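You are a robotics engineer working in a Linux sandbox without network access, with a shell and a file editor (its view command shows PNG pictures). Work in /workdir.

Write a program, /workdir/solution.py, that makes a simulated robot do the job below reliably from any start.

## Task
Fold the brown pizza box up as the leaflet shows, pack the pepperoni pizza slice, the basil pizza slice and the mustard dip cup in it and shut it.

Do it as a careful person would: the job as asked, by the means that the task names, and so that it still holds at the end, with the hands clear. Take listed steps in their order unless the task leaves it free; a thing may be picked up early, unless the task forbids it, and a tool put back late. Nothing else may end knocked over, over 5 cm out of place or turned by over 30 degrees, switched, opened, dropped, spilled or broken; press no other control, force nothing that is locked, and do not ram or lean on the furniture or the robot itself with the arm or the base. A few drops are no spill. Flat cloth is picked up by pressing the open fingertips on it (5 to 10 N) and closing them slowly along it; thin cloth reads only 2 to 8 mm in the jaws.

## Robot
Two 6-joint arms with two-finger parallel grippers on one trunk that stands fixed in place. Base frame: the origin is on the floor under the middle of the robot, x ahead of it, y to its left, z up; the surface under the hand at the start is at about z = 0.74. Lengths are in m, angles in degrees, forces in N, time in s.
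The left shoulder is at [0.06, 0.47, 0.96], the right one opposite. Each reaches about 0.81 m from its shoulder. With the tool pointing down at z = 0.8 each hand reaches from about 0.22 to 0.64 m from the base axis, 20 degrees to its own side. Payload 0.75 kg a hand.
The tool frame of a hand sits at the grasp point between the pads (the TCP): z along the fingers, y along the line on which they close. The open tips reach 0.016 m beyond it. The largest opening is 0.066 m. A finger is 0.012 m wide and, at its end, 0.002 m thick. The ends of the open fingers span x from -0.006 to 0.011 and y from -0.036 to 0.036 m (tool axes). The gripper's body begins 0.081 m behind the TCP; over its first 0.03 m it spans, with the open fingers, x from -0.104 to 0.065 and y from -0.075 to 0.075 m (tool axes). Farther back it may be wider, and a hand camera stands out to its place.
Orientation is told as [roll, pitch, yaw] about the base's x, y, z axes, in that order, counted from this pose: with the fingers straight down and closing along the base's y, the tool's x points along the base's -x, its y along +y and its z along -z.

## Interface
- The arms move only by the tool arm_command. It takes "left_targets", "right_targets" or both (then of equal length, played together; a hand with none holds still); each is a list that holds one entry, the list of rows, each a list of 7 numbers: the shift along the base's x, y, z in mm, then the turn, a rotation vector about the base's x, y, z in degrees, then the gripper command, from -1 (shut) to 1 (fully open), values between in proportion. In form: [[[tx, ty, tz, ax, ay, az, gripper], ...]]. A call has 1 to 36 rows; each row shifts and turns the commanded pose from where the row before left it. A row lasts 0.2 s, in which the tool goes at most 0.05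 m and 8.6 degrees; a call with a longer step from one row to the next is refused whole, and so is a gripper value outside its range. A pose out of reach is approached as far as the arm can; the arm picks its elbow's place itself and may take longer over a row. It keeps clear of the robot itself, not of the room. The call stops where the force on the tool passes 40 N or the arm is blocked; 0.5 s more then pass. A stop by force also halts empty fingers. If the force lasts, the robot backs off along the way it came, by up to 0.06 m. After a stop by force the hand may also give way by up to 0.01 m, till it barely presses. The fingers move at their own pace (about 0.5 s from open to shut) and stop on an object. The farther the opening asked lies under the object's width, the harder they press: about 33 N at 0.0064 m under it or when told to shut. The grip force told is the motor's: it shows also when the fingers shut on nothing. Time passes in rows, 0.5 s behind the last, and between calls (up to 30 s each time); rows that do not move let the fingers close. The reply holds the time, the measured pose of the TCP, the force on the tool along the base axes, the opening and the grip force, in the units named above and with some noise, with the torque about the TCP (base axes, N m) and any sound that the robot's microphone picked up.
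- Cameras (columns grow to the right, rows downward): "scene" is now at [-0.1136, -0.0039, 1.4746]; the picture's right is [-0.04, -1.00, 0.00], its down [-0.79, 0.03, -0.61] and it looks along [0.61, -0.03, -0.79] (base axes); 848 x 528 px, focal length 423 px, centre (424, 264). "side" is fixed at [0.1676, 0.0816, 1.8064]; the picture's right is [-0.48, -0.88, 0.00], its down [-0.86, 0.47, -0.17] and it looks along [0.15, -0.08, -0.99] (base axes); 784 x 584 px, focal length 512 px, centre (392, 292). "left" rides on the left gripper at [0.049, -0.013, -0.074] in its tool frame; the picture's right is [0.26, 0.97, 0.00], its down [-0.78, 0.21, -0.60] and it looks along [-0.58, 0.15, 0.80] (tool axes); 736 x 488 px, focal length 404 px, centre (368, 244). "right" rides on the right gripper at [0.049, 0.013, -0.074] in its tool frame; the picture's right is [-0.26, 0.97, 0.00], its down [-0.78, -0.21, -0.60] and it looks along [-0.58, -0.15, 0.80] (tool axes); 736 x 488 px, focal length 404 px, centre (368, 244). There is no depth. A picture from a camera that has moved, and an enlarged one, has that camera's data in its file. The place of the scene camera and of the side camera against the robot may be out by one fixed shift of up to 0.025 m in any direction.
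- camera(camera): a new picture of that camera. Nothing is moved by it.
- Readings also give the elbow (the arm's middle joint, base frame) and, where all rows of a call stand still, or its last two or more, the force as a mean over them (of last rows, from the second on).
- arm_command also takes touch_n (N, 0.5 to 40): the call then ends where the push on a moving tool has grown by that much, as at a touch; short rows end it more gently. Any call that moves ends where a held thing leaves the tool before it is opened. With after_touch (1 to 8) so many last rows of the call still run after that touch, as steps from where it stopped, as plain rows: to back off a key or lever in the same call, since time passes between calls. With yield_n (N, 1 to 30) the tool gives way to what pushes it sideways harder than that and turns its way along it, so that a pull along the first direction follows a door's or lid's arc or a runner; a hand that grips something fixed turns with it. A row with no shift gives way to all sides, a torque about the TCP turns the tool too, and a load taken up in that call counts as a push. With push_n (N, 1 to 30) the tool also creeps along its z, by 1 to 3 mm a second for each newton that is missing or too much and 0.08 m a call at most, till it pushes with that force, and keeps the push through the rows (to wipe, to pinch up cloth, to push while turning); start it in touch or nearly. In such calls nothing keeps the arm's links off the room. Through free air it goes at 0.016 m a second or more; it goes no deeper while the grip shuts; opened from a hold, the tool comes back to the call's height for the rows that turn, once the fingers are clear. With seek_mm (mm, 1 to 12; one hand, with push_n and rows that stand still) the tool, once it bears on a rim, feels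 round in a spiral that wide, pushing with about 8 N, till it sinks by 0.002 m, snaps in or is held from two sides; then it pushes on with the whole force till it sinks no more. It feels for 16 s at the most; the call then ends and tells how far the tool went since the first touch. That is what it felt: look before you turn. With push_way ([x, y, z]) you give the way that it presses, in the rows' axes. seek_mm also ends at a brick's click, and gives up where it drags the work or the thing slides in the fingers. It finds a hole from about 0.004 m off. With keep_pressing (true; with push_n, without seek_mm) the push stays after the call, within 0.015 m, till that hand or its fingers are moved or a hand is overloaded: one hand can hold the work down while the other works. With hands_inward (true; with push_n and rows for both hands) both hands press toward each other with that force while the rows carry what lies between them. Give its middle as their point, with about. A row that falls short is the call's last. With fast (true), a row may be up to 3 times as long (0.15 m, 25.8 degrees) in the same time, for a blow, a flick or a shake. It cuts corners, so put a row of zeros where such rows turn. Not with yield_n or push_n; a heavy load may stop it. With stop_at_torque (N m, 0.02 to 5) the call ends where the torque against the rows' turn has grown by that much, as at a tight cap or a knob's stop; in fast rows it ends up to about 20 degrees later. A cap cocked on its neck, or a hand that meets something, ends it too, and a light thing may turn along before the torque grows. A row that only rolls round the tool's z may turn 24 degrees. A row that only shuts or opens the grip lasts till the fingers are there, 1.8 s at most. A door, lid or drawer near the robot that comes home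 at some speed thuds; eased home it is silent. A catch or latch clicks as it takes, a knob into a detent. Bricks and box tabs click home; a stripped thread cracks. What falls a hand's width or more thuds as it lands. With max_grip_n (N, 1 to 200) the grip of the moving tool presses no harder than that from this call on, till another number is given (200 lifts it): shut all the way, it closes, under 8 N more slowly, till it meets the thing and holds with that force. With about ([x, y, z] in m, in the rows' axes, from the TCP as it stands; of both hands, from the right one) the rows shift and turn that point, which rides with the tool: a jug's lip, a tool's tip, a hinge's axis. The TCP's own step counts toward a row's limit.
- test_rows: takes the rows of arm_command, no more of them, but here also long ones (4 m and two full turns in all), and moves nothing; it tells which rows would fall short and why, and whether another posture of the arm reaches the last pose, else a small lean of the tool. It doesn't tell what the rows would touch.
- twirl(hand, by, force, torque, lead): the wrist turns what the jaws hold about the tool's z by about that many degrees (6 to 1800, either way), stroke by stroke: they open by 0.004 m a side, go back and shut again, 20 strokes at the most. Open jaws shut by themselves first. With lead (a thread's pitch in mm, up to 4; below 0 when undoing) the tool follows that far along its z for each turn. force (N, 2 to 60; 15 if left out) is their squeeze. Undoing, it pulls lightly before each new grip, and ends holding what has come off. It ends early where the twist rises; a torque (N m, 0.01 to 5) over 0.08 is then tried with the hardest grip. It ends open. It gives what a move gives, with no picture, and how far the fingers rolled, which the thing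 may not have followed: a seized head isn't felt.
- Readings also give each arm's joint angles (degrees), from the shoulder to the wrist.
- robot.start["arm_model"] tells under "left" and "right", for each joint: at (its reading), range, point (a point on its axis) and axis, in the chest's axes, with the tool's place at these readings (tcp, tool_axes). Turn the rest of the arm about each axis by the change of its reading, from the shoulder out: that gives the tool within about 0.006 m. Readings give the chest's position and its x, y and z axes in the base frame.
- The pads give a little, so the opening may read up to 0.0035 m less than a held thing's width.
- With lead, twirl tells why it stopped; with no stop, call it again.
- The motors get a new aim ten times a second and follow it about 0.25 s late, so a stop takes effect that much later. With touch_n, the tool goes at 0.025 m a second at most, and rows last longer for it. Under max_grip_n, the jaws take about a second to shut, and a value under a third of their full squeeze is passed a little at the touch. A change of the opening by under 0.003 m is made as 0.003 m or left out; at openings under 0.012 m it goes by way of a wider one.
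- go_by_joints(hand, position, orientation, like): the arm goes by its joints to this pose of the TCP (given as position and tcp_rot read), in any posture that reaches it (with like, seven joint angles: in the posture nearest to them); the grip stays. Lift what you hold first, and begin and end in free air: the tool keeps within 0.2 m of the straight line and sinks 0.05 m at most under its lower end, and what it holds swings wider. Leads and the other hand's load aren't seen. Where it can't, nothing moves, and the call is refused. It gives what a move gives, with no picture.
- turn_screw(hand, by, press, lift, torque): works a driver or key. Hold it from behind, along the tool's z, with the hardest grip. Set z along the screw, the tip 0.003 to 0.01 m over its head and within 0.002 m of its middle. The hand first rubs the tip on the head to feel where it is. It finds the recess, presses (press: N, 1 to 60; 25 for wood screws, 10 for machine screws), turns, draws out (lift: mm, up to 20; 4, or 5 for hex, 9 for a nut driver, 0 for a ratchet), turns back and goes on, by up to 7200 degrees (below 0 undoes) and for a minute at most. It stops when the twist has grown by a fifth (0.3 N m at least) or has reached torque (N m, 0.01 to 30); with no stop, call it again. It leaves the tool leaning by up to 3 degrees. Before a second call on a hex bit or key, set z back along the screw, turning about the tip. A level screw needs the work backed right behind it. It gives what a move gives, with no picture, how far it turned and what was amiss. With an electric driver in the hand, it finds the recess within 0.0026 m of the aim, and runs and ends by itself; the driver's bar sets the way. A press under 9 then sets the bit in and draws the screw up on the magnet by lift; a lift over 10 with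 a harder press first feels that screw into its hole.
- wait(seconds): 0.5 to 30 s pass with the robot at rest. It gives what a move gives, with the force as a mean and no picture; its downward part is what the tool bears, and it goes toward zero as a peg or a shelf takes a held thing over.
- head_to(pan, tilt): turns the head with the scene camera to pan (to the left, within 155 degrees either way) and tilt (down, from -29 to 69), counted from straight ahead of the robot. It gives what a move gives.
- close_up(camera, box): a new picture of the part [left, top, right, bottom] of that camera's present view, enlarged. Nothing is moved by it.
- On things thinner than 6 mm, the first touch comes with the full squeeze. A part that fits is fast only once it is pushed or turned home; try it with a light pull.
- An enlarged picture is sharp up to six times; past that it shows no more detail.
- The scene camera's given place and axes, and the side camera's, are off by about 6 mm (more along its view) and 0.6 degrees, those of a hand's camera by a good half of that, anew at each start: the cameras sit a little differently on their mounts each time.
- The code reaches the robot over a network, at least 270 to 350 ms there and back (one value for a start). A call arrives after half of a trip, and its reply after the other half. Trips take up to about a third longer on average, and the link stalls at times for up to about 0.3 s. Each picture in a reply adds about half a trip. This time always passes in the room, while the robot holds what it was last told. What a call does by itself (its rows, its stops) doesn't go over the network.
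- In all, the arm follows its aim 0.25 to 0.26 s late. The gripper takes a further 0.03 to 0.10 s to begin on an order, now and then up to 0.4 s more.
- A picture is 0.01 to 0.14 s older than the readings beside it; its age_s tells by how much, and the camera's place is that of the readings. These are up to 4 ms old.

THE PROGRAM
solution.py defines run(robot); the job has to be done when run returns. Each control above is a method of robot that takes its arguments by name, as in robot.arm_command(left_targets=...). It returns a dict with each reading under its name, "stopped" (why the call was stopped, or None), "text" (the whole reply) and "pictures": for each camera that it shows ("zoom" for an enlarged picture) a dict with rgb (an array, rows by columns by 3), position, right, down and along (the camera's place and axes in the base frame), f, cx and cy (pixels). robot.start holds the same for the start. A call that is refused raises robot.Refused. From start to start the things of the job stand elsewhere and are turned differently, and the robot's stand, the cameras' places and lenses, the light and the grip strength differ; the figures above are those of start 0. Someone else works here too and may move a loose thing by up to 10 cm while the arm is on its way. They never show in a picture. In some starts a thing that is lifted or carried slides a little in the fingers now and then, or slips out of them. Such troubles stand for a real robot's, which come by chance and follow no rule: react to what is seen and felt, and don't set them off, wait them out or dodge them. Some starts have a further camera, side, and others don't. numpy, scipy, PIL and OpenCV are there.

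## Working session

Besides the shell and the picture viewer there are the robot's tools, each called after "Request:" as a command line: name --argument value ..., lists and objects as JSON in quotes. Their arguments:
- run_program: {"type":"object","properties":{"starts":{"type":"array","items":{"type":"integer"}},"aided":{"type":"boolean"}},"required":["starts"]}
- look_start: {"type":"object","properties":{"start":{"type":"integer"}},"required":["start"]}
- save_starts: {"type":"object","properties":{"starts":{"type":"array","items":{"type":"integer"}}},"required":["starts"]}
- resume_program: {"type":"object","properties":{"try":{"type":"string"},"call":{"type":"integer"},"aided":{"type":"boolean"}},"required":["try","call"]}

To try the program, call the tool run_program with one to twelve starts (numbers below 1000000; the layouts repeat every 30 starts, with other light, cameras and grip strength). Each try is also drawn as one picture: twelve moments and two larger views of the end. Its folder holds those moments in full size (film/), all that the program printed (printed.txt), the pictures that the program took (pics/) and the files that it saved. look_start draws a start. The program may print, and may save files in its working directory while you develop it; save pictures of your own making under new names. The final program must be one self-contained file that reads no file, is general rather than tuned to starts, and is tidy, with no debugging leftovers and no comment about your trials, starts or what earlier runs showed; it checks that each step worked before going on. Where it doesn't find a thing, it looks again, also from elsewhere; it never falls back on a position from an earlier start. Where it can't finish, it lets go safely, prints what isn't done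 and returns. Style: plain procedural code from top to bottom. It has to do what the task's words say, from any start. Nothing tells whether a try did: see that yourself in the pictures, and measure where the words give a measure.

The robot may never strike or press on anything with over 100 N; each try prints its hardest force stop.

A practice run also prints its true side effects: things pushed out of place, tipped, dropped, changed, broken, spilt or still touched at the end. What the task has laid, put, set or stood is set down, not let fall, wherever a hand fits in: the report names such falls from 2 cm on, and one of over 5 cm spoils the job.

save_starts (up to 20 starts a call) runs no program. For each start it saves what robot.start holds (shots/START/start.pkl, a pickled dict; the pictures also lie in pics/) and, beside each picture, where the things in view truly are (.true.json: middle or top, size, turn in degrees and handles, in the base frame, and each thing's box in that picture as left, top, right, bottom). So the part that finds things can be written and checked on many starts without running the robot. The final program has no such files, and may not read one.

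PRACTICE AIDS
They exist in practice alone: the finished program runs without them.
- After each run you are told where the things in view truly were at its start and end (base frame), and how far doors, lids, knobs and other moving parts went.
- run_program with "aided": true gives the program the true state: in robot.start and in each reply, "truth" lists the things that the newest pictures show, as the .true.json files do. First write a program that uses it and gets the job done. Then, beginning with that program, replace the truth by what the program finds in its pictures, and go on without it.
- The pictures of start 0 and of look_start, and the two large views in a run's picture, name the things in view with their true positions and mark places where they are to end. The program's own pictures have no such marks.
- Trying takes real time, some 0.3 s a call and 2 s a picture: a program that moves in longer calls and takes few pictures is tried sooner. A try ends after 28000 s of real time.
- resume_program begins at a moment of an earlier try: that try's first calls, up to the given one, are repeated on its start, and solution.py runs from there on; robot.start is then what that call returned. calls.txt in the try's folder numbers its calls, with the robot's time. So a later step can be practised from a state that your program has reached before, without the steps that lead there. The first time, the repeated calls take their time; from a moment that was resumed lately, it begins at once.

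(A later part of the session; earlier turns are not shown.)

View /tmp/m.png

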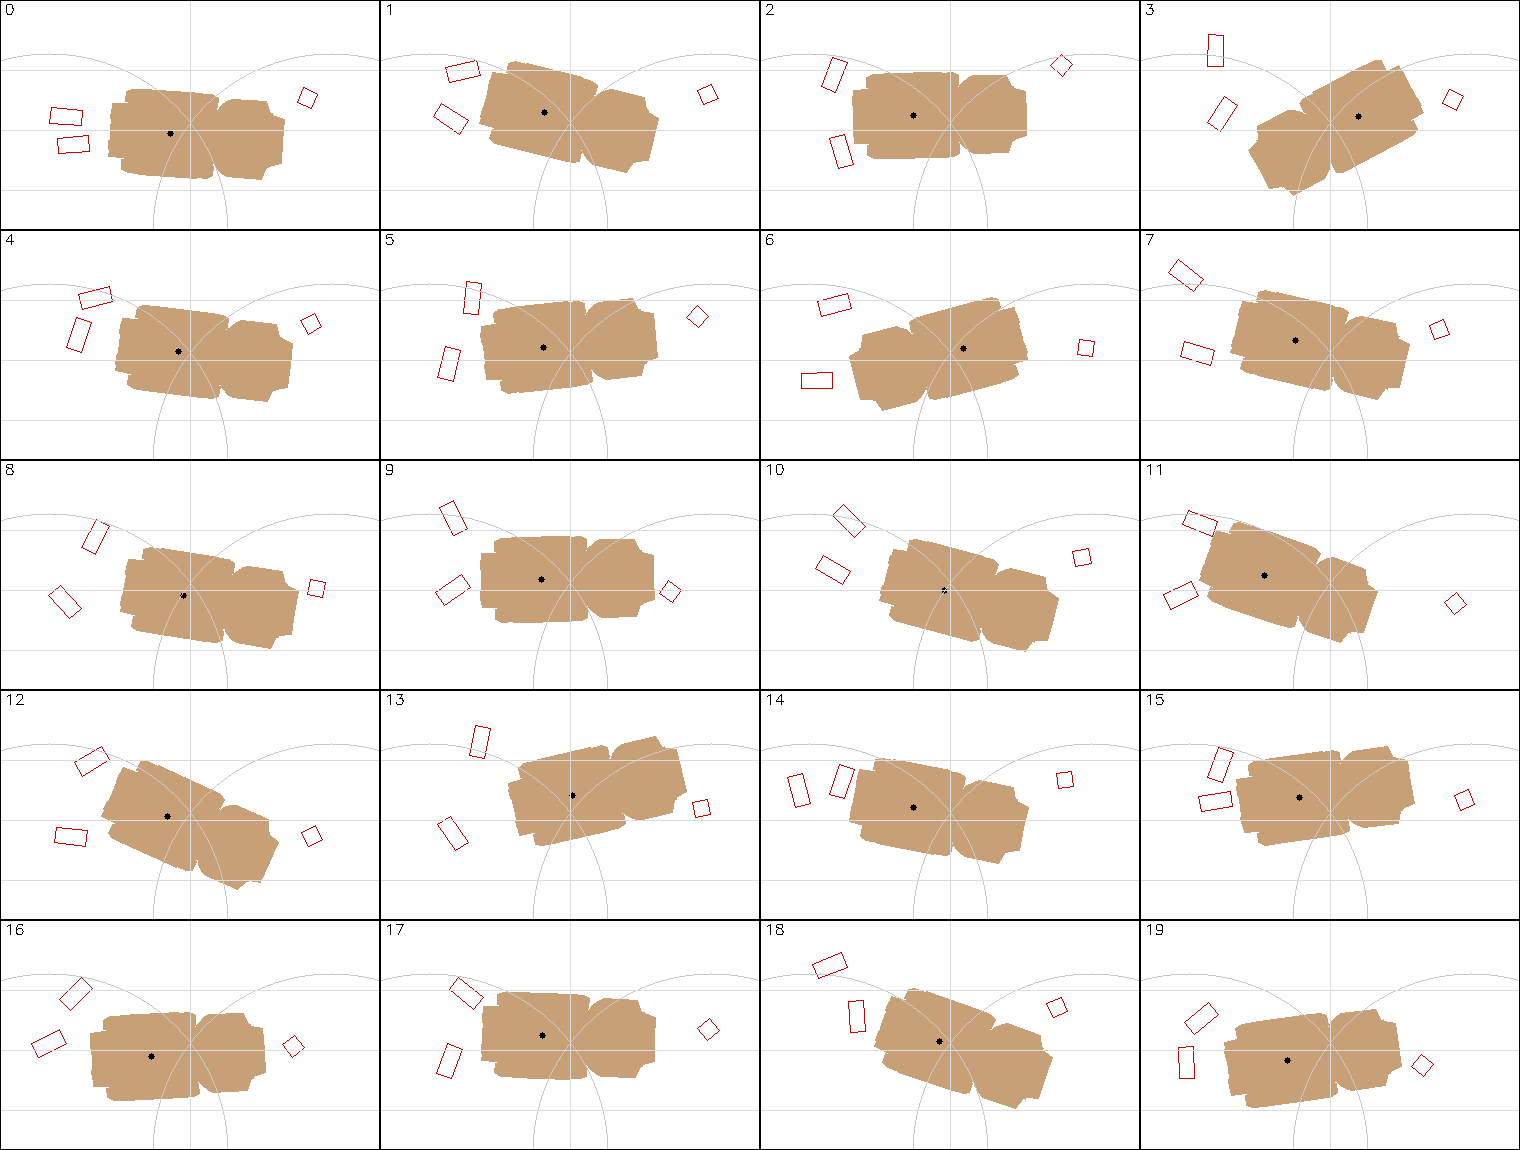

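```bash
cd /workdir; ls; ls dev runs; wc -l dev/*.py; cat dev/lib2.py
```

```text
dev
o
pics
runs
shots
solution.py
start0
dev:
c1.py
cal0.py
dry.py
e1.py
e10.py
e11.py
e12.py
e13.py
e14.py
e15.py
e16.py
e2.py
e3.py
e4.py
e5.py
e6.py
e7.py
e8.py
e9.py
kfit.py
kin.py
lay.py
lib0.py
lib1.py
lib2.py
mkres.py
mont.py
rd.py
th.py

runs:
002_start0
003_start0
004_start0
005_start0
006_start0
007_start0
008_start0
009_start0
009_start1
010_start0
011_start0
012_start0
013_start0
014_start0
015_start0
016_start0
017_start0
018_start0
019_start0
020_start0
021_start0
022_start0
023_start0
024_start0
025_start0
026_start0
027_start0
028_start0
029_start0
030_start0
031_start0
032_start0
033_start0
034_start0
035_start0
036_start0
037_start0
038_start0
039_start0
040_start0
041_start0
042_start0
043_start0
044_start0
045_start0
046_start0
047_start0
048_start0
049_start0
050_start0
051_start0
052_start0
   90 dev/c1.py
   64 dev/cal0.py
   45 dev/dry.py
   18 dev/e1.py
   33 dev/e10.py
   25 dev/e11.py
   31 dev/e12.py
   29 dev/e13.py
   56 dev/e14.py
   39 dev/e15.py
   37 dev/e16.py
   15 dev/e2.py
   20 dev/e3.py
   12 dev/e4.py
   33 dev/e5.py
   30 dev/e6.py
   19 dev/e7.py
   23 dev/e8.py
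   22 dev/e9.py
   23 dev/kfit.py
   12 dev/kin.py
   22 dev/lay.py
   47 dev/lib0.py
  102 dev/lib1.py
  136 dev/lib2.py
   15 dev/mkres.py
   10 dev/mont.py
   15 dev/rd.py
    6 dev/th.py
 1029 total
import numpy as np, pickle, time
from scipy.spatial.transform import Rotation as Rot
np.set_printoptions(suppress=True,precision=1,linewidth=200)
R0=np.diag([-1.,1,-1]);S={};OUT=open('out.txt','w')
def print(*a): OUT.write(' '.join(map(str,a))+'\n');OUT.flush()
LOG=[];J=[0,1,3,4,5,6]
CAL={'right':(np.array([.11,-.38,.21,-.05,-.83,-1.28]),np.array([-1.4,-1.2,-2.5])),'left':(np.array([-.66,-.39,-.04,2.76,.4,1.97]),np.array([1.5,2.9,-2.2]))}
FRIC=np.array([.09,.83,.53,.2,.3,.21])*.9;STIFF=np.array([1.1,4.2,3.8,1.,1.4,.2])*1000
X,Y,Z=np.eye(3)
def unit(v): v=np.array(v,float);return v/np.linalg.norm(v)
def rot(a,t):
    t=np.radians(t);K=np.array([[0,-a[2],a[1]],[a[2],0,-a[0]],[-a[1],a[0],0]]);return np.eye(3)+np.sin(t)*K+(1-np.cos(t))*K@K
def rvec(R): return Rot.from_matrix(R).as_rotvec(degrees=True)
def rmat(v): return Rot.from_rotvec(v,degrees=True).as_matrix()
def sd(a): return np.sin(np.radians(a))
def cd(a): return np.cos(np.radians(a))
def fk(h,q):
    at,axes,pts,tcp,T=S['model'][h];R=np.eye(3);t=np.zeros(3);P=[];A=[]
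    for a,p,d in zip(axes,pts,q-at):
        P.append(R@p+t);A.append(R@a);r=rot(a,d);t=t+R@(p-r@p);R=R@r
    return R@tcp+t,R@T,np.array(P),np.array(A)
def ik(h,p,R,q):
    q=np.array(q,float)
    for i in range(30):
        a,B,P,A=fk(h,q);e=np.r_[p-a,rvec(R@B.T)*3]
        if np.abs(e).max()<.02: break
        M=np.r_[np.cross(A,a-P).T*np.pi/180,A.T*3];d=np.linalg.solve(M.T@M+.02*np.eye(6),M.T@e);q+=d/max(1,np.abs(d).max()/15)
    return q,np.abs(e).max()
def sag(h,q):
    p,R,P,A=fk(h,q);t=lambda k,v:np.cross(v/1000,-Z)@A[k];up,fo,ha=P[2]-P[1],P[4]-P[2],p-P[4]
    return np.array([0,4.12*t(1,up)+.39*t(1,fo)+1.31*t(1,ha),1.54*t(1,fo)+.51*t(1,ha),4.3*t(3,ha),.86*t(4,ha),0])
def reading(h):
    r=S['r'];return np.array(r[h+'_position'])*1000,Rot.from_euler('xyz',r[h+'_tcp_rot'],degrees=True).as_matrix()@R0
def joints(h): return ik(h,*reading(h),np.array(S['r'][h+'_joint angles'])[J])[0]
def true_pose(h,q=None):
    p,R=fk(h,(joints(h) if q is None else q)+CAL[h][0])[:2];return p+CAL[h][1],R
def note(r,tag=''):
    if 'left_position' in r: S['r']=r
    for t in r.get('truth',[]): S['T'][t['name'].replace('brown pizza box','').strip()]=t
    S['fresh']=[t['name'].replace('brown pizza box','').strip() for t in r.get('truth',[])]
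    LOG.append((tag,{k:v for k,v in r.items() if k!='pictures'},{k:{a:b for a,b in p.items() if a!='rgb'} for k,p in r.get('pictures',{}).items()},{h:dict(S[h]) for h in('left','right') if h in S}))
    return r
MODEL0={'left': {'at': [34.02, 6.17, 0.0, 86.05, 0.12, 88.7, 33.8], 'point': [[0.06, 0.47, -0.0481], [0.06, 0.47, 0.0], [0.06, 0.47, 0.0], [0.1358, 0.4188, 0.2919], [0.3014, 0.307, 0.2841], [0.3842, 0.2511, 0.2803], [0.3827, 0.2518, 0.1756]], 'axis': [[0.0, 0.0, -1.0], [0.5596, 0.8288, 0.0], [0.0, 0.0, 0.0], [0.5596, 0.8288, 0.0], [-0.8282, 0.5591, 0.0386], [0.5595, 0.8288, -0.0021], [0.0144, -0.0072, 0.9999]], 'tcp': [0.3814, 0.2525, 0.0806], 'tool_axes': [[-0.9999, 0.0031, 0.0136], [0.0032, 1.0, 0.0071], [-0.0136, 0.0072, -0.9999]]}, 'right': {'at': [61.77, 24.67, 0.0, 77.47, 0.0, 78.86, 61.45], 'point': [[0.06, -0.47, -0.048], [0.06, -0.47, 0.0], [0.06, -0.47, 0.0], [0.1448, -0.312, 0.2478], [0.2373, -0.1397, 0.2057], [0.2836, -0.0536, 0.1847], [0.2827, -0.0552, 0.0799]], 'axis': [[0.0, 0.0, 1.0], [-0.8811, 0.473, 0.0], [0.0, 0.0, 0.0], [-0.8811, 0.473, 0.0], [0.4624, 0.8614, -0.2103], [-0.8811, 0.473, 0.0001], [-0.0083, -0.0153, -0.9998]], 'tcp': [0.282, -0.0566, -0.0151], 'tool_axes': [[-1.0, -0.0047, 0.0076], [-0.0049, 0.9999, -0.0153], [-0.0075, -0.0153, -0.9999]]}}
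def init(robot):
    S['robot']=robot;S['T']={};S['model']={};note(robot.start)
    for h,m in robot.start.get('arm_model',MODEL0).items():
        o=np.array([0,0,960.]);S['model'][h]=(np.array(m['at'])[J],[unit(m['axis'][j]) for j in J],np.array(m['point'])[J]*1000+o,np.array(m['tcp'])*1000+o,Rot.from_matrix(np.array(m['tool_axes']).T).as_matrix())
        S[h]=dict(g=66 if robot.start[h+'_grip_width']>.06 else robot.start[h+'_grip_width']*1000,slack=np.zeros(6),f=0);sync(h)
def command(h):
    s=S[h];p,R,P,A=fk(h,s['q']);load=np.cross(A,p+R@s['off']-P)@s['F']
    return fk(h,s['q']-sag(h,s['q'])+s['slack']+load/STIFF)[:2]
def sync(h):
    s=S[h];s.update(q=joints(h),F=np.zeros(3),off=np.zeros(3));s['cmd']=command(h)
def boxframe():
    b=S['T'][''];v=unit(np.r_[S['T']['back wall']['axis'][:2],0]) if 'back wall' in S['fresh'] else None
    R=rot(Z,b['yaw']+180)
    if v is not None: v=v*np.sign(v@R[:,0]);R=np.c_[v,np.cross(Z,v),Z]
    S['B']=(np.r_[np.array(b['centre'][:2])*1000,740],R)
def W(p,z,y,f=0,g=None,**k):
    z=unit(z);y=unit(np.array(y)-z*(z@y));return dict(p=np.array(p,float),R=np.c_[np.cross(y,z),y,z],f=f,g=g,**k)
def lean(x,y): return unit([-np.tan(np.radians(x)),-np.tan(np.radians(y)),-1])
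def tipoff(f,g): return np.array([2.5,f*(g/2+1),16])
def solve(h,p,R,q):
    q,e=ik(h,p-CAL[h][1],R,q+CAL[h][0]);return q-CAL[h][0],e
def plan(h,ws,step,turn,n):
    s=S[h];o,B=S['B'];rows=[];bad=None
    for w in ws:
        g=s['g'] if w.get('g') is None else w['g'];p0,A=true_pose(h,s['q']);q0=s['q'];F0=s['F'];F=B@np.array(w.get('F',[0,0,0]));g0=s['g']
        if 'p' in w:
            R=B@w['R'];f=w['f'];p=o+B@w['p']
            q1=solve(h,p-R@tipoff(f,g),R,np.r_[q0[:3],0,70,0])[0];a=(q1[5]+180)%360-180;b=a-180*np.sign(a)
            if not w.get('keep') and abs(b-q0[5])+9*max(0,abs(b)-150)<abs(a-q0[5])+9*max(0,abs(a)-150): R=R*[-1,-1,1];f=-f;a=b
            q1[5]=a;s['f']=f
        else: R=A;f=s['f'];p=p0+A@tipoff(f,g0 if w.get('pin') else g)+B@w.get('d',np.zeros(3));q1=q0
        p0=p0+A@tipoff(f,g0 if 'p' in w or w.get('pin') else g);v=rvec(R@A.T);far=np.abs(q1-q0)[3:].max()>40
        k=max(w.get('n',n),int(np.ceil(max(np.linalg.norm(p-p0)/w.get('step',step),max(np.linalg.norm(v),far*np.abs(q1-q0)[3:].max())/turn))))
        for i in range(1,k+1):
            t=i/k;gi=g0+(g-g0)*t;off=tipoff(f,gi if 'p' in w or w.get('pin') else g)
            Ri=true_pose(h,q0+(q1-q0)*t)[1] if far and i<k else rmat(v*t)@A
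            q,e=solve(h,p0+(p-p0)*t-Ri@off,Ri,s['q'])
            if e>1 or q[1]>68 or abs(q[5])>172 or abs(q[3])>170 or abs(q[4])<12 or q[4]>124 or q[2]<6: bad=(h,round(e),q,w.get('p'))
            s['slack']=np.clip(s['slack']+20*(q-s['q']),-FRIC,FRIC);s.update(q=q,g=gi,off=off,F=F0+(F-F0)*t);rows.append((*command(h),gi))
            if 'trace' in S: S['trace'][h]+=[(q,gi)]
    if bad: print('REACH',*bad)
    return rows
def steps(a,b): return np.r_[b[0]-a[0],rvec(b[1]@a[1].T)]
def go(step=35,turn=7,kw={},n=1,free=False,**hands):
    if 'trace' in S: S['trace']={h:[(S[h]['q'],S[h]['g'])] for h in('left','right')}
    aims={h:plan(h,[ws] if isinstance(ws,dict) else ws,step,turn,n) for h,ws in hands.items()}
    N=max(map(len,aims.values()));i=0
    for h in aims: aims[h]+=[aims[h][-1]]*(N-len(aims[h]))
    while i<N:
        rows={h:[] for h in aims};idx=[]
        while i<N:
            d={h:steps(S[h]['cmd'],aims[h][i]) for h in aims};m=int(max(max(np.linalg.norm(v[:3])/49,np.linalg.norm(v[3:])/8.5) for v in d.values()))+1
            if len(idx)+m>36: break
            for h in aims: rows[h]+=[[*map(float,d[h]/m),float(np.clip(aims[h][i][2]/33-1,-1,1))]]*m;S[h]['cmd']=aims[h][i][:2]
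            idx+=[i]*m;i+=1
        r=note(S['robot'].arm_command(**{h+'_targets':[rows[h]] for h in rows},**kw))
        if r['stopped'] and 'left the tool' in r['stopped']:
            print('  (',r['stopped'][:60]);i=idx[int(r['stopped'].split('row ')[1].split()[0].strip(':'))-1]
            for h in('left','right'):
                if h not in aims and S[h]['F'].any(): aims[h]=[(*S[h]['cmd'],S[h]['g'])]*N
                S[h]['cmd']=reading(h)
        elif r['stopped'] or 'out of reach' in r['text']:
            print('STOP',r['stopped']);print(r['text'][-200:]);show('stop',*hands);dump();raise SystemError
    for l in r['text'].split('\n'):
        if l and not l.startswith(('clock','left_','right_','left joints','right joints','chest','head pan')): print('   TXT',l[:200])
    if free:
        for h in hands:
            if not S[h]['F'].any(): sync(h)
    return r
def tip(h,q=None):
    p,R=true_pose(h,q);o,B=S['B'];return B.T@(p+R@tipoff(S[h]['f'],S['r'][h+'_grip_width']*1000)-o)
def I(v): return '('+' '.join('%.0f'%x for x in v)+')'
def show(tag,*hs):
    r=S['r'];o,B=S['B']
    print(tag,'#%d'%(len(LOG)-1+S.get('n0',0)),*[f"{h[0]} {np.round(tip(h),1)} lag{I(tip(h)-tip(h,S[h]['q']))} F{I(B.T@r[h+'_ft_force'])} w{r[h+'_grip_width']*1000:.0f}" for h in hs],ang())
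def ang():
    b=S['T'][''];o,B=S['B'];A={''.join(w[0] for w in n.split())+('' if n in S['fresh'] else '?'):round(t['now']) for n,t in sorted(S['T'].items()) if 'now' in t}
    old=S.get('A',{});S['A']={k.strip('?'):a for k,a in A.items()}
    return ' '.join(f'{k}={a}' for k,a in A.items() if a!=old.get(k.strip('?'),0))+f" box{I(B.T@(np.array(b['centre'])*1000-o))} {(b['yaw']-np.degrees(np.arctan2(B[1,0],B[0,0])))%360-180:.0f} t{b['tilt']}"
def cam(c,tag=''): return note(S['robot'].camera(camera=c),tag)
def zoom(c,P,half):
    o,B=S['B'];P=(o+B@P)/1000;half/=1000
    pc=[l[2][c] for l in LOG if c in l[2]][-1];d=np.array(P)-pc['position'];z=d@pc['along']
    u=pc['f']*(d@pc['right'])/z+pc['cx'];v=pc['f']*(d@pc['down'])/z+pc['cy'];a=pc['f']*half/z
    H,W=2*pc['cy'],2*pc['cx'];b=a*H/W
    return note(S['robot'].close_up(camera=c,box=[int(max(0,u-a)),int(max(0,v-b)),int(min(W,u+a)),int(min(H,v+b))]))
def dump(): pickle.dump(LOG,open('log.pkl','wb'))
def turned(w,c,axis,a,d=(0,0,0),**k):
    r=rot(unit(axis),a);return dict(w,p=c+r@(w['p']-np.array(c))+d,R=r@w['R'],**k)
def at(w,p,**k): return dict(w,p=np.array(p,float),**k)
def by(w,d,**k): return dict(w,p=w['p']+d,**k)
def look(tag,*hs): cam('side');show(tag,*hs)
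def reframe(): cam('side');boxframe()
```

```bash
cd /workdir; cat dev/c1.py; cat dev/e7.py
```

```text
def hold(h,p,z,N=22,up=70):
    w=W([*p,3],z,np.cross(Z,z),g=66);w=by(w,[0,0,6*abs(w['R'][2,0])])
    go(**{h:[by(w,[0,0,up]),by(w,[0,0,12])]},free=True)
    go(**{h:[by(w,[0,0,4],step=4),by(w,[0,0,-1],step=3),by(w,[0,0,-1],F=[0,0,-N],n=2)]});look('held',h)
    S['hold']=h;S['N']=N
    return by(w,[0,0,-1],F=[0,0,-N])
def brace(F,n): return dict(F=[-.5*F[0],-.5*F[1],-S['N']],n=n)
def work(h,ws,n=2,**k):
    ws=[ws] if isinstance(ws,dict) else ws;ws=[dict(w,n=w.get('n',n),step=99) for w in ws]
    return go(**{h:ws,S['hold']:[brace(w.get('F',[0,0,0]),w['n']) for w in ws]},**k)
def reach(h,w,tol=1.,tag=''):
    e=np.zeros(3)
    for i in range(4):
        work(h,by(w,e));d=w['p']-tip(h);look(f'{tag} reach',h)
        if np.linalg.norm(d[:2]@unit(w['F'][:2]))<tol: break
        e+=.8*d
def let(h,up=15): go(**{h:[dict(d=[0,0,1],n=2),dict(d=[0,0,up])]},free=True)
def tool(u,lam,sl,yaw=10):
    "sl: vector along the edge, the way and angle by which the body leans"
    a=np.linalg.norm(sl);e=unit(sl);v=u*cd(yaw)+e*sd(yaw);y=v*cd(lam)-Z*sd(lam);z=-Z*cd(lam)-v*sd(lam);x=np.cross(y,z);x*=np.sign(x@e)
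    return z*cd(a)-x*sd(a),y
def engage(h,c,u,L,zy,N,up=25):
    w=W(c+u*(L+6),*zy,f=1,g=66);w=by(w,[0,0,6*abs(w['R'][2,0])])
    go(**{h:[by(w,[0,0,up]),by(w,[0,0,8])]},free=True)
    work(h,[by(w,[0,0,4],n=1),by(w,[0,0,-1]),by(w,[0,0,-1],F=[0,0,-5],n=1)])
    w=at(w,c+u*(L+1)+Z*min(w['p'][2],tip(h)[2]));work(h,[dict(w,F=-6*u-3*Z),dict(w,F=-N*u-(3+3*(u[0]>0))*Z)]);show('in',h)
    return at(w,tip(h))
def prise(h,c,u,L,zy,N=11,top=27,up=70,T=4.5):
    c0=c
    for k in range(7):
        w=engage(h,c0,u,L,zy,N,up if k==0 else 25);c=w['p']-u*L
        def arc(a,N): r=u*cd(a)+Z*sd(a);t=Z*cd(a)-u*sd(a);return at(w,c+L*r,F=-N*r+min(a/13,1)*T*t)
        work(h,[arc(a,N) for a in [0,1]+list(range(3,top+1,3))],1);ok=(tip(h)-arc(top,N)['p'])@u>-8 or 'dry' in S
        look('prised' if ok else 'SLIP',h)
        if ok: break
        work(h,[by(arc(top,0),Z*10,F=[0,0,0])],4);reframe()
    work(h,[dict(arc(top,0),F=[0,0,0]),by(arc(top,0),u*14,F=[0,0,0])],3);reframe();show('free',h)
def side(h,sx,y,lam,sl,tops,N):
    u=sx*X;prise(h,np.array([sx*94,y-55,0.]),u,48,tool(u,lam,sl),N);c=np.array([sx*94,y,0.])
    w=engage(h,c,u,48,tool(u,lam+3,sl,0),6);c=c+Z*1.5;zz=w['R'][:,2]
    def arc(a,k=1):
        r=u*cd(a)+Z*sd(a);t=Z*cd(a)-u*sd(a);m=np.interp(a,[70,85],[0,1]);o=np.interp(a,[15,50,80,130],[8,8,10,12]);f=min(15,90-a)
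        return at(w,c+(48-o*m)*r-1.5*t+o*(1-m)*zz,F=k*np.interp(a,[12,25,60,130],[7,8,5.5,5.5])*(Z*sd(f)-u*cd(f)))
    work(h,[arc(a) for a in range(14,47,4)],1);show('45',h)
    work(h,[arc(a) for a in range(50,76,5)],1);show('75',h)
    work(h,[arc(b) for b in np.linspace(80,135,8)],1)
    for k in np.arange(1,4.1,.3):
        d=tip(h)-c;a=np.degrees(np.arctan2(d[2],d@u))+2.7;print('   ',round(k,1),round(a))
        if a>tops-1.5 or 'dry' in S: break
        work(h,arc(tops+2,k),1)
    work(h,arc(tops,k-1),1);note(S['robot'].wait(seconds=12));look(tops,h)
    work(h,[arc(135)]+[arc(b,k) for b,k in zip(np.linspace(130,65,6),np.linspace(1,0,6))],1);look('rest',h)
    go(**{h:dict(d=[0,0,60])})
def fake(x,y,yaw):
    if 'dry' in S: S['T'][''].update(centre=[x/1000,y/1000,.741],yaw=yaw+180);S['T']['back wall']['axis']=rot(Z,yaw)[:,0]
def slide(x,y):
    h=S['hold'];o,B=S['B'];d=B.T@([x,y,740]-o)
    go(**{h:[dict(F=[0,0,-7],n=2),dict(d=d,F=3.5*unit(d)-7*Z,step=10),dict(F=[0,0,-7],n=2),dict(F=[0,0,-S['N']],n=2)]})
    fake(x,y,np.degrees(np.arctan2(B[1,0],B[0,0])));reframe();print('at',S['B'][0]);show('slid',h)
def branch(h,ws):
    o,B=S['B'];best=None
    for s in(1,-1):
        v=[dict(w,R=w['R']*[s,s,1],f=w['f']*s,keep=1) for w in ws];q=np.r_[S[h]['q'][:3],0,70,0];Q=[]
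        for w in v: q=solve(h,o+B@w['p']-B@w['R']@tipoff(0,0),B@w['R'],q)[0];Q.append(q[5])
        Q=np.array(Q);Q-=360*np.round(Q.mean()/360);c=9*max(0,np.abs(Q).max()-160)+abs(Q[0]-S[h]['q'][5])/9
        if best is None or c<best[0]: best=(c,v)
    return best[1]
def ear(h,sx,sy,ts=89,top=163):
    H=np.array([sx*94,sy*95.5,1.5]);up=sx*X*cd(ts)+Z*sd(ts);n=Z*cd(ts)-sx*X*sd(ts)
    A=list(np.linspace(-4,top,22));ws=branch(h,[W(H+32*up+44*(sy*Y*cd(a)+n*sd(a)),-up,n*cd(a)-sy*Y*sd(a),g=0) for a in A])
    go(**{h:[by(ws[0],45*Z-12*n,g=50),by(ws[0],-12*n,g=50,step=15)]},free=True)
    go(**{h:dict(ws[0],n=3)},kw=dict(max_grip_n=15));show('pinched',h)
    go(**{h:ws[1:13]},turn=8.4);look('mid',h)
    go(**{h:ws[13:]},turn=8.4);look('top',h)
    go(**{h:ws[:11:-1]+[dict(ws[12],g=30,n=2)]},turn=8.4);go(**{h:dict(d=[0,0,50])},free=True);look('rest',h)
def drag(x,y,yaw,N=9):
    P={'left':(np.array([0,40.]),lean(0,12)),'right':(np.array([0,-220.]),lean(0,-12))};w={}
    for h,(p,z) in P.items(): w[h]=W([*p,4.2],z,X,g=66)
    go(**{h:[by(w[h],[0,0,70]),by(w[h],[0,0,12])] for h in w},free=True)
    go(**{h:[by(w[h],[0,0,4],step=4),by(w[h],[0,0,-1],step=3),by(w[h],[0,0,-1],F=[0,0,-N],n=2)] for h in w});look('held',*w)
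    o,B=S['B'];R=B.T@rot(Z,yaw);t={h:dict(w[h],p=B.T@([x,y,740]-o)+R@tip(h)-Z,R=R@w[h]['R']) for h in w};e={h:np.zeros(3) for h in w}
    for i in range(1):
        d={h:(t[h]['p']-tip(h))*[1,1,0] for h in w};m=max(np.linalg.norm(v) for v in d.values())
        if m<3: break
        for h in w: e[h]+=d[h]*(i>0)
        go(**{h:by(t[h],e[h],F=-N*Z+.5*N*d[h]/max(5,np.linalg.norm(d[h])),n=int(m/8)+2) for h in w});look('dragged',*w)
    for h in w: t[h]=at(t[h],tip(h))
    go(**{h:[dict(t[h],F=-N*Z,n=2),dict(t[h],n=2),by(t[h],[0,0,80])] for h in w},free=True)
    if 'dry' in S: S['T'][''].update(centre=[x/1000,y/1000,.741],yaw=yaw+180);S['T']['back wall']['axis']=rot(Z,yaw)[:,0]
    reframe();print('at',S['B'][0],S['T']['']['yaw'])
def run(robot):
    init(robot);reframe()
    go(right=W([-40,-150,150],lean(0,-20),X),left=W([0,200,150],lean(0,20),X),free=True)
    w=hold('right',[22,-15],lean(0,-29),18);reframe()
    side('left',-1,60,8,8*Y,152,11)
    go(left=dict(d=[60,70,20]));slide(345,85);let('right',20);reframe();print('=== near',len(LOG)-1)
    hold('right',[-22,-15],lean(0,-29),17,20);reframe()
    side('left',1,60,7,10*Y,152,10)
    let('right',20);reframe();print('=== sides',len(LOG)-1)
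    hold('right',[0,-25],lean(0,-29),12,20);reframe()
    ear('left',1,1);slide(372,70)
    ear('left',-1,1)
    slide(366,-20)
    let('right',90);go(right=dict(d=[0,-130,20]));reframe();print('=== front ears',len(LOG)-1)
    hold('left',[0,25],lean(0,29),12,90);reframe()
    ear('right',1,-1)
    ear('right',-1,-1)
    let('left',90);go(left=dict(d=[0,130,40]),right=dict(d=[0,-130,40]));look('end');zoom('scene',[0,0,0],200);print('=== ears',len(LOG)-1)
    dump()
```

```bash
cd /workdir; cat dev/e10.py; cat dev/e12.py; cat dev/e14.py
```

```text
def front(h):
    c=np.array([0,99,0.]);prise(h,c,Y,100.7,tool(Y,8,3*X,6),8,30,T=2)
    w=engage(h,c,Y,98,tool(Y,10,3*X,0),3);c=c+1.5*Z
    def arc(a,k=1):
        r=Y*cd(a)+Z*sd(a);t=Z*cd(a)-Y*sd(a);m=np.interp(a,[65,85],[0,1]);f=min(15,90-a);g=np.interp(a,[50,90],[66,30])
        return at(w,c+(100.7-15*m)*r-1.5*t+12*(1-m)*w['R'][:,2],F=k*np.interp(a,[10,25,60],[4,4,2.2])*(Z*sd(f)-Y*cd(f)),g=g)
    work(h,[arc(a) for a in range(9,46,4)],1);look('45',h)
    work(h,[arc(a) for a in range(50,91,5)],1);look('90',h)
    work(h,[arc(70,.5),arc(55,.2),arc(40,0),by(arc(40,0),12*Y)],2);look('rest',h)
    def P(i,o,F=(0,0)):
        d=np.array(o,float)-i;return W([0,*i],lean(0,np.degrees(np.arctan2(-d[1],d[0]))),Y,f=-1,g=np.hypot(*d)-2,F=[0,*F])
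    def Q(y,z,F=(0,0)): return P([y,z],[y+49,z-34],F)
    go(**{h:[dict(d=[0,10,45]),Q(195,105),Q(192,58)]},free=True)
    work(h,[Q(99+88*cd(a),2+88*sd(a),(-1.5,.5)) for a in range(45,91,5)],1);look('90',h)
    work(h,[P([82,83],[130,50],(-1,-1)),P([68,72],[112,38],(-1,-1.5))],3);look('150',h);zoom('scene',[0,70,30],140)
    work(h,[P([62,58],[106,33],(-1,-2.5))],3);look('175',h)
    work(h,[P([57,45],[102,28],(-2,-4))],3);look('200',h)
    work(h,[P([57,29],[101,20],(-1,-6))],3);look('215',h)
    work(h,[P([65,16],[101,14],(-1,-7))],3);look('230',h)
    work(h,[P([75,8],[101,8],(-1,-6))],3);look('250',h);zoom('scene',[0,70,30],140)
    v=W([0,90,8],lean(0,0),Y,f=0,g=0,F=[0,0,-4])
    work(h,[dict(v,n=2)],1,kw=dict(max_grip_n=200));look('pinch',h);print(S['r']['left_grip_force'])
    work(h,[by(v,[0,5,0],n=4)],1);look('pinch',h);print(S['r']['left_grip_force']);zoom('scene',[0,70,30],140)
    for a in (8,16,0,-8,0):
        v=W([0,95,9],lean(0,a),Y,f=0,g=0,F=[0,0,-3]);work(h,v,3);look('rock %d'%a,h)
    work(h,[dict(v,g=30,n=3)],1);go(**{h:dict(d=[0,0,60])},free=True);look('rest',h);zoom('scene',[0,70,30],140)
def run(robot):
    S['n0']=116
    init(robot);note(robot.arm_command(left_targets=[[[0]*6+[1]]],max_grip_n=200));cam('scene');reframe()
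    hold('right',[0,-30],lean(0,-29),14,90);reframe()
    front('left')
    let('right',90);print('=== front',len(LOG)+115)
    dump()
def seat(h):
    w=W([0,96,51],lean(0,0),X,f=0,g=66)
    go(**{h:[by(w,[0,0,30]),by(w,[0,0,8])]},free=True)
    go(**{h:[by(w,[0,0,2],n=2),dict(w,F=[0,0,-15],n=3)]});look('seat',h)
    go(**{h:[dict(w,n=2),by(w,[0,0,40])]},free=True);look('seated',h)
def back(h):
    c=np.array([0,-99,0.]);u=-Y;L=275.5
    for k in range(4):
        w=engage(h,c,u,L,tool(u,8,3*X,6),5,70 if k==0 else 25);c1=w['p']-u*L
        def arc(a,N): r=u*cd(a)+Z*sd(a);t=Z*cd(a)-u*sd(a);return at(w,c1+L*r,F=-N*r+min(a/13,1)*1*t)
        work(h,[arc(a,5) for a in [0,.3,.7,1.5,2.5]+list(range(4,27,2))],1);look('prised',h)
        work(h,[dict(arc(26,0),F=[0,0,0])]+[by(arc(a,0),u*(26-a)*.7,F=[0,0,0]) for a in (22,18,14,10)],2);look('free',h)
        if S['T']['back wall']['now']>1.5: break
    w=W(c+u*(L+12)+Z*2,*tool(u,20,3*X,0),f=1,g=66);go(**{h:[dict(d=u*25),w]},free=True)
    def arc(a):
        r=u*cd(a)+Z*sd(a);t=Z*cd(a)-u*sd(a);m=np.interp(a,[45,75],[0,1])
        return at(w,c+1.5*Z+(L-18*m)*r-1.5*t+14*(1-m)*w['R'][:,2],F=1*t-2*(1-m)*u)
    work(h,[arc(a) for a in range(4,46,3)],1);look('45',h)
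    work(h,[arc(a) for a in range(48,97,3)],1);look('96',h)
    note(S['robot'].wait(seconds=10));look('held',h)
    work(h,[arc(a) for a in range(92,55,-4)],1);work(h,[dict(by(arc(52),u*25),F=[0,0,0])],3);look('rest',h)
    go(**{h:dict(d=[0,0,50])},free=True)
def run(robot):
    S['n0']=176
    init(robot);cam('scene');reframe()
    seat('left')
    go(right=dict(d=[0,-150,40]))
    hold('left',[0,25],lean(0,29),10,90);reframe()
    back('right')
    let('left',90);look('end');cam('scene');zoom('scene',[0,-80,80],250);print('=== back',len(LOG)-1+S['n0'])
    dump()
def E(a): return -Y*cd(a)+Z*sd(a)
def chain(b,l):
    c1=np.array([0,-99,1.5])+48*E(b);return c1,c1+188*E(b+l)
def lidnow(dry=(43,18,70)):
    cam('scene');f=S['fresh'];reframe();print('lid',[(S['T'][n]['now'],n in f+S['fresh']) for n in('back wall','lid','lid flap')])
    return dry if 'dry' in S else [S['T'][n]['now'] for n in('back wall','lid','lid flap')]
def rear(h):
    w=W([0,0,0],lean(0,-25),Y,f=1,g=30)
    def arc(b,l,k=0): return at(w,chain(b,l)[1]+22*E(b+l+4)-(k+2)*E(b+l+90))
    K=[(31,12,30),(31,12,5)]+[(b,12+(b-31)/5) for b in range(36,90,6)]+[(90,l) for l in range(25,41,5)]
    go(**{h:[by(arc(*K[0]),[0,-20,40]),arc(*K[0]),arc(*K[1])]},free=True)
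    go(**{h:[arc(*k) for k in K[2:]]});cam('scene');look('up',h);note(S['robot'].wait(seconds=10))
    go(**{h:[arc(*k) for k in K[:2:-1]]+[by(arc(*K[2]),[0,-10,70])]},free=True);cam('scene');look('rest',h)
def flap(h):
    b,l,f=lidnow((43,18,0))
    def G(b,l,f,ga,g=0): return W(chain(b,l)[1]+15*E(b+l+f),-E(b+l+f)*cd(ga)+X*sd(ga),E(b+l+f+90),g=g)
    def path(*K): return [G(*(np.array(a)+(np.array(b)-a)*t),30) for a,b in zip(K,K[1:]) for t in np.linspace(0,1,int(np.abs(np.array(b)-a).sum()/8)+2)[1:]]
    up=[];tw=path((b,l,f),(30,8,120));bk=path((30,8,120),(43,16,70))
    ws=branch(h,[G(b,l,f,30)]+up+tw+bk)
    go(**{h:[by(ws[0],70*E(b+l),g=60),dict(ws[0],g=60,step=15)]},free=True)
    go(**{h:dict(ws[0],n=3)},kw=dict(max_grip_n=200));look('pinched',h)
    go(**{h:ws[1+len(up):-len(bk)]},turn=8.4);cam('scene');look('twisted',h);note(S['robot'].wait(seconds=8))
    go(**{h:ws[-len(bk):]+[dict(ws[-1],g=60,n=2),by(ws[-1],60*E(122),g=60),dict(d=[0,-40,30])]},turn=8.4,free=True);cam('scene');look('rest',h)
def squeeze(h,F0,F1,g0,g1,th):
    def P(fr,ga,a,b,F=0):
        H,u,n,e=fr;a,b=[H+p[0]*u+p[1]*n for p in(a,b)];y=unit(a-b);w=unit(u-y*(u@y))
        return W((a+b)/2+(6*cd(ga)+sd(ga))*w,-e*cd(ga)-w*sd(ga),y,g=np.linalg.norm(a-b)-2,F=F*u)
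    def Q(t,r=31): return (r*cd(t)+1.5*sd(t),r*sd(t)-1.5*cd(t))
    ws=branch(h,[P(F0,g0,Q(th-22),(-20,-16))]+[P(F1,g1,*p) for p in[(Q(th-10),(-25,-1.5)),(Q(95),(-25,-1.5),-1),(Q(115),(-25,-1.5),-1),(Q(140,28),(-25,-1.5)),(Q(160,26),(-25,-1.5)),(Q(172,26),(-25,-1.5))]])
    H,u,n,e=F0;out=(e*100+u*15 if g0<50 else u*60+n*10)
    go(**{h:[by(ws[0],out),by(ws[0],out*.4),dict(ws[0],step=15)]},free=True);look('in',h)
    for i,w in enumerate(ws[1:]):
        go(**{h:w},n=3);cam('scene');show('B%d'%i,h)
        if i in(2,5): zoom('scene',F1[0],120)
    note(S['robot'].wait(seconds=3))
    go(**{h:[dict(w,F=0*u) for w in ws[4::-1]]+[by(ws[0],out)]},n=2,free=True);cam('scene');look('rest',h)
def flap2(h):
    b,l,f=lidnow();F=lambda b,l:(chain(b,l)[1]+10*X,E(b+l),E(b+l+90),X);d=80-b-l;squeeze(h,F(b,l),F(b+.6*d,l+.4*d),55,70,f)
def wing(h,sx):
    b,l,f=lidnow();e,n=E(b+l),E(b+l+90);u=sx*X;H=chain(b,l)[0]+89.5*u
    def rad(a): return u*cd(a)+n*sd(a)
    ws=branch(h,[W(H+158*e+28*rad(a),-e,rad(a+90),g=0) for a in np.linspace(0,118,15)])
    go(**{h:[by(ws[0],110*e,g=46),by(ws[0],30*e,g=46),dict(ws[0],g=46,step=15)]},free=True)
    go(**{h:dict(ws[0],n=3)},kw=dict(max_grip_n=200));look('pinched',h)
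    go(**{h:ws[1:]},turn=8.4);look('top',h);zoom('scene',H+140*e,120);note(S['robot'].wait(seconds=5))
    go(**{h:ws[:8:-1]+[dict(ws[8],g=30,n=2)]},turn=8.4);go(**{h:dict(d=95*e)},free=True);look('rest',h)
    b,l,f=lidnow();F=lambda b,l:(chain(b,l)[0]+89.5*u+150*E(b+l),u,E(b+l+90),E(b+l));d=(88 if sx<0 else 75)-b-l
    squeeze(h,F(b,l),F(b+.6*d,l+.4*d),20 if sx>0 else 5,20 if sx>0 else 22,65)
def run(robot):
    init(robot);restore();cam('scene');reframe();S.update(hold='left',N=14)
    wing('right',1);print('=== wing',len(LOG)-1+S['n0'])
    wing('right',-1);print('=== wing',len(LOG)-1+S['n0'])
    flap('right');print('=== flap',len(LOG)-1+S['n0'])
    flap2('right');print('=== flap',len(LOG)-1+S['n0'])
    cam('scene');zoom('scene',[0,-80,80],250)
    dump()
```

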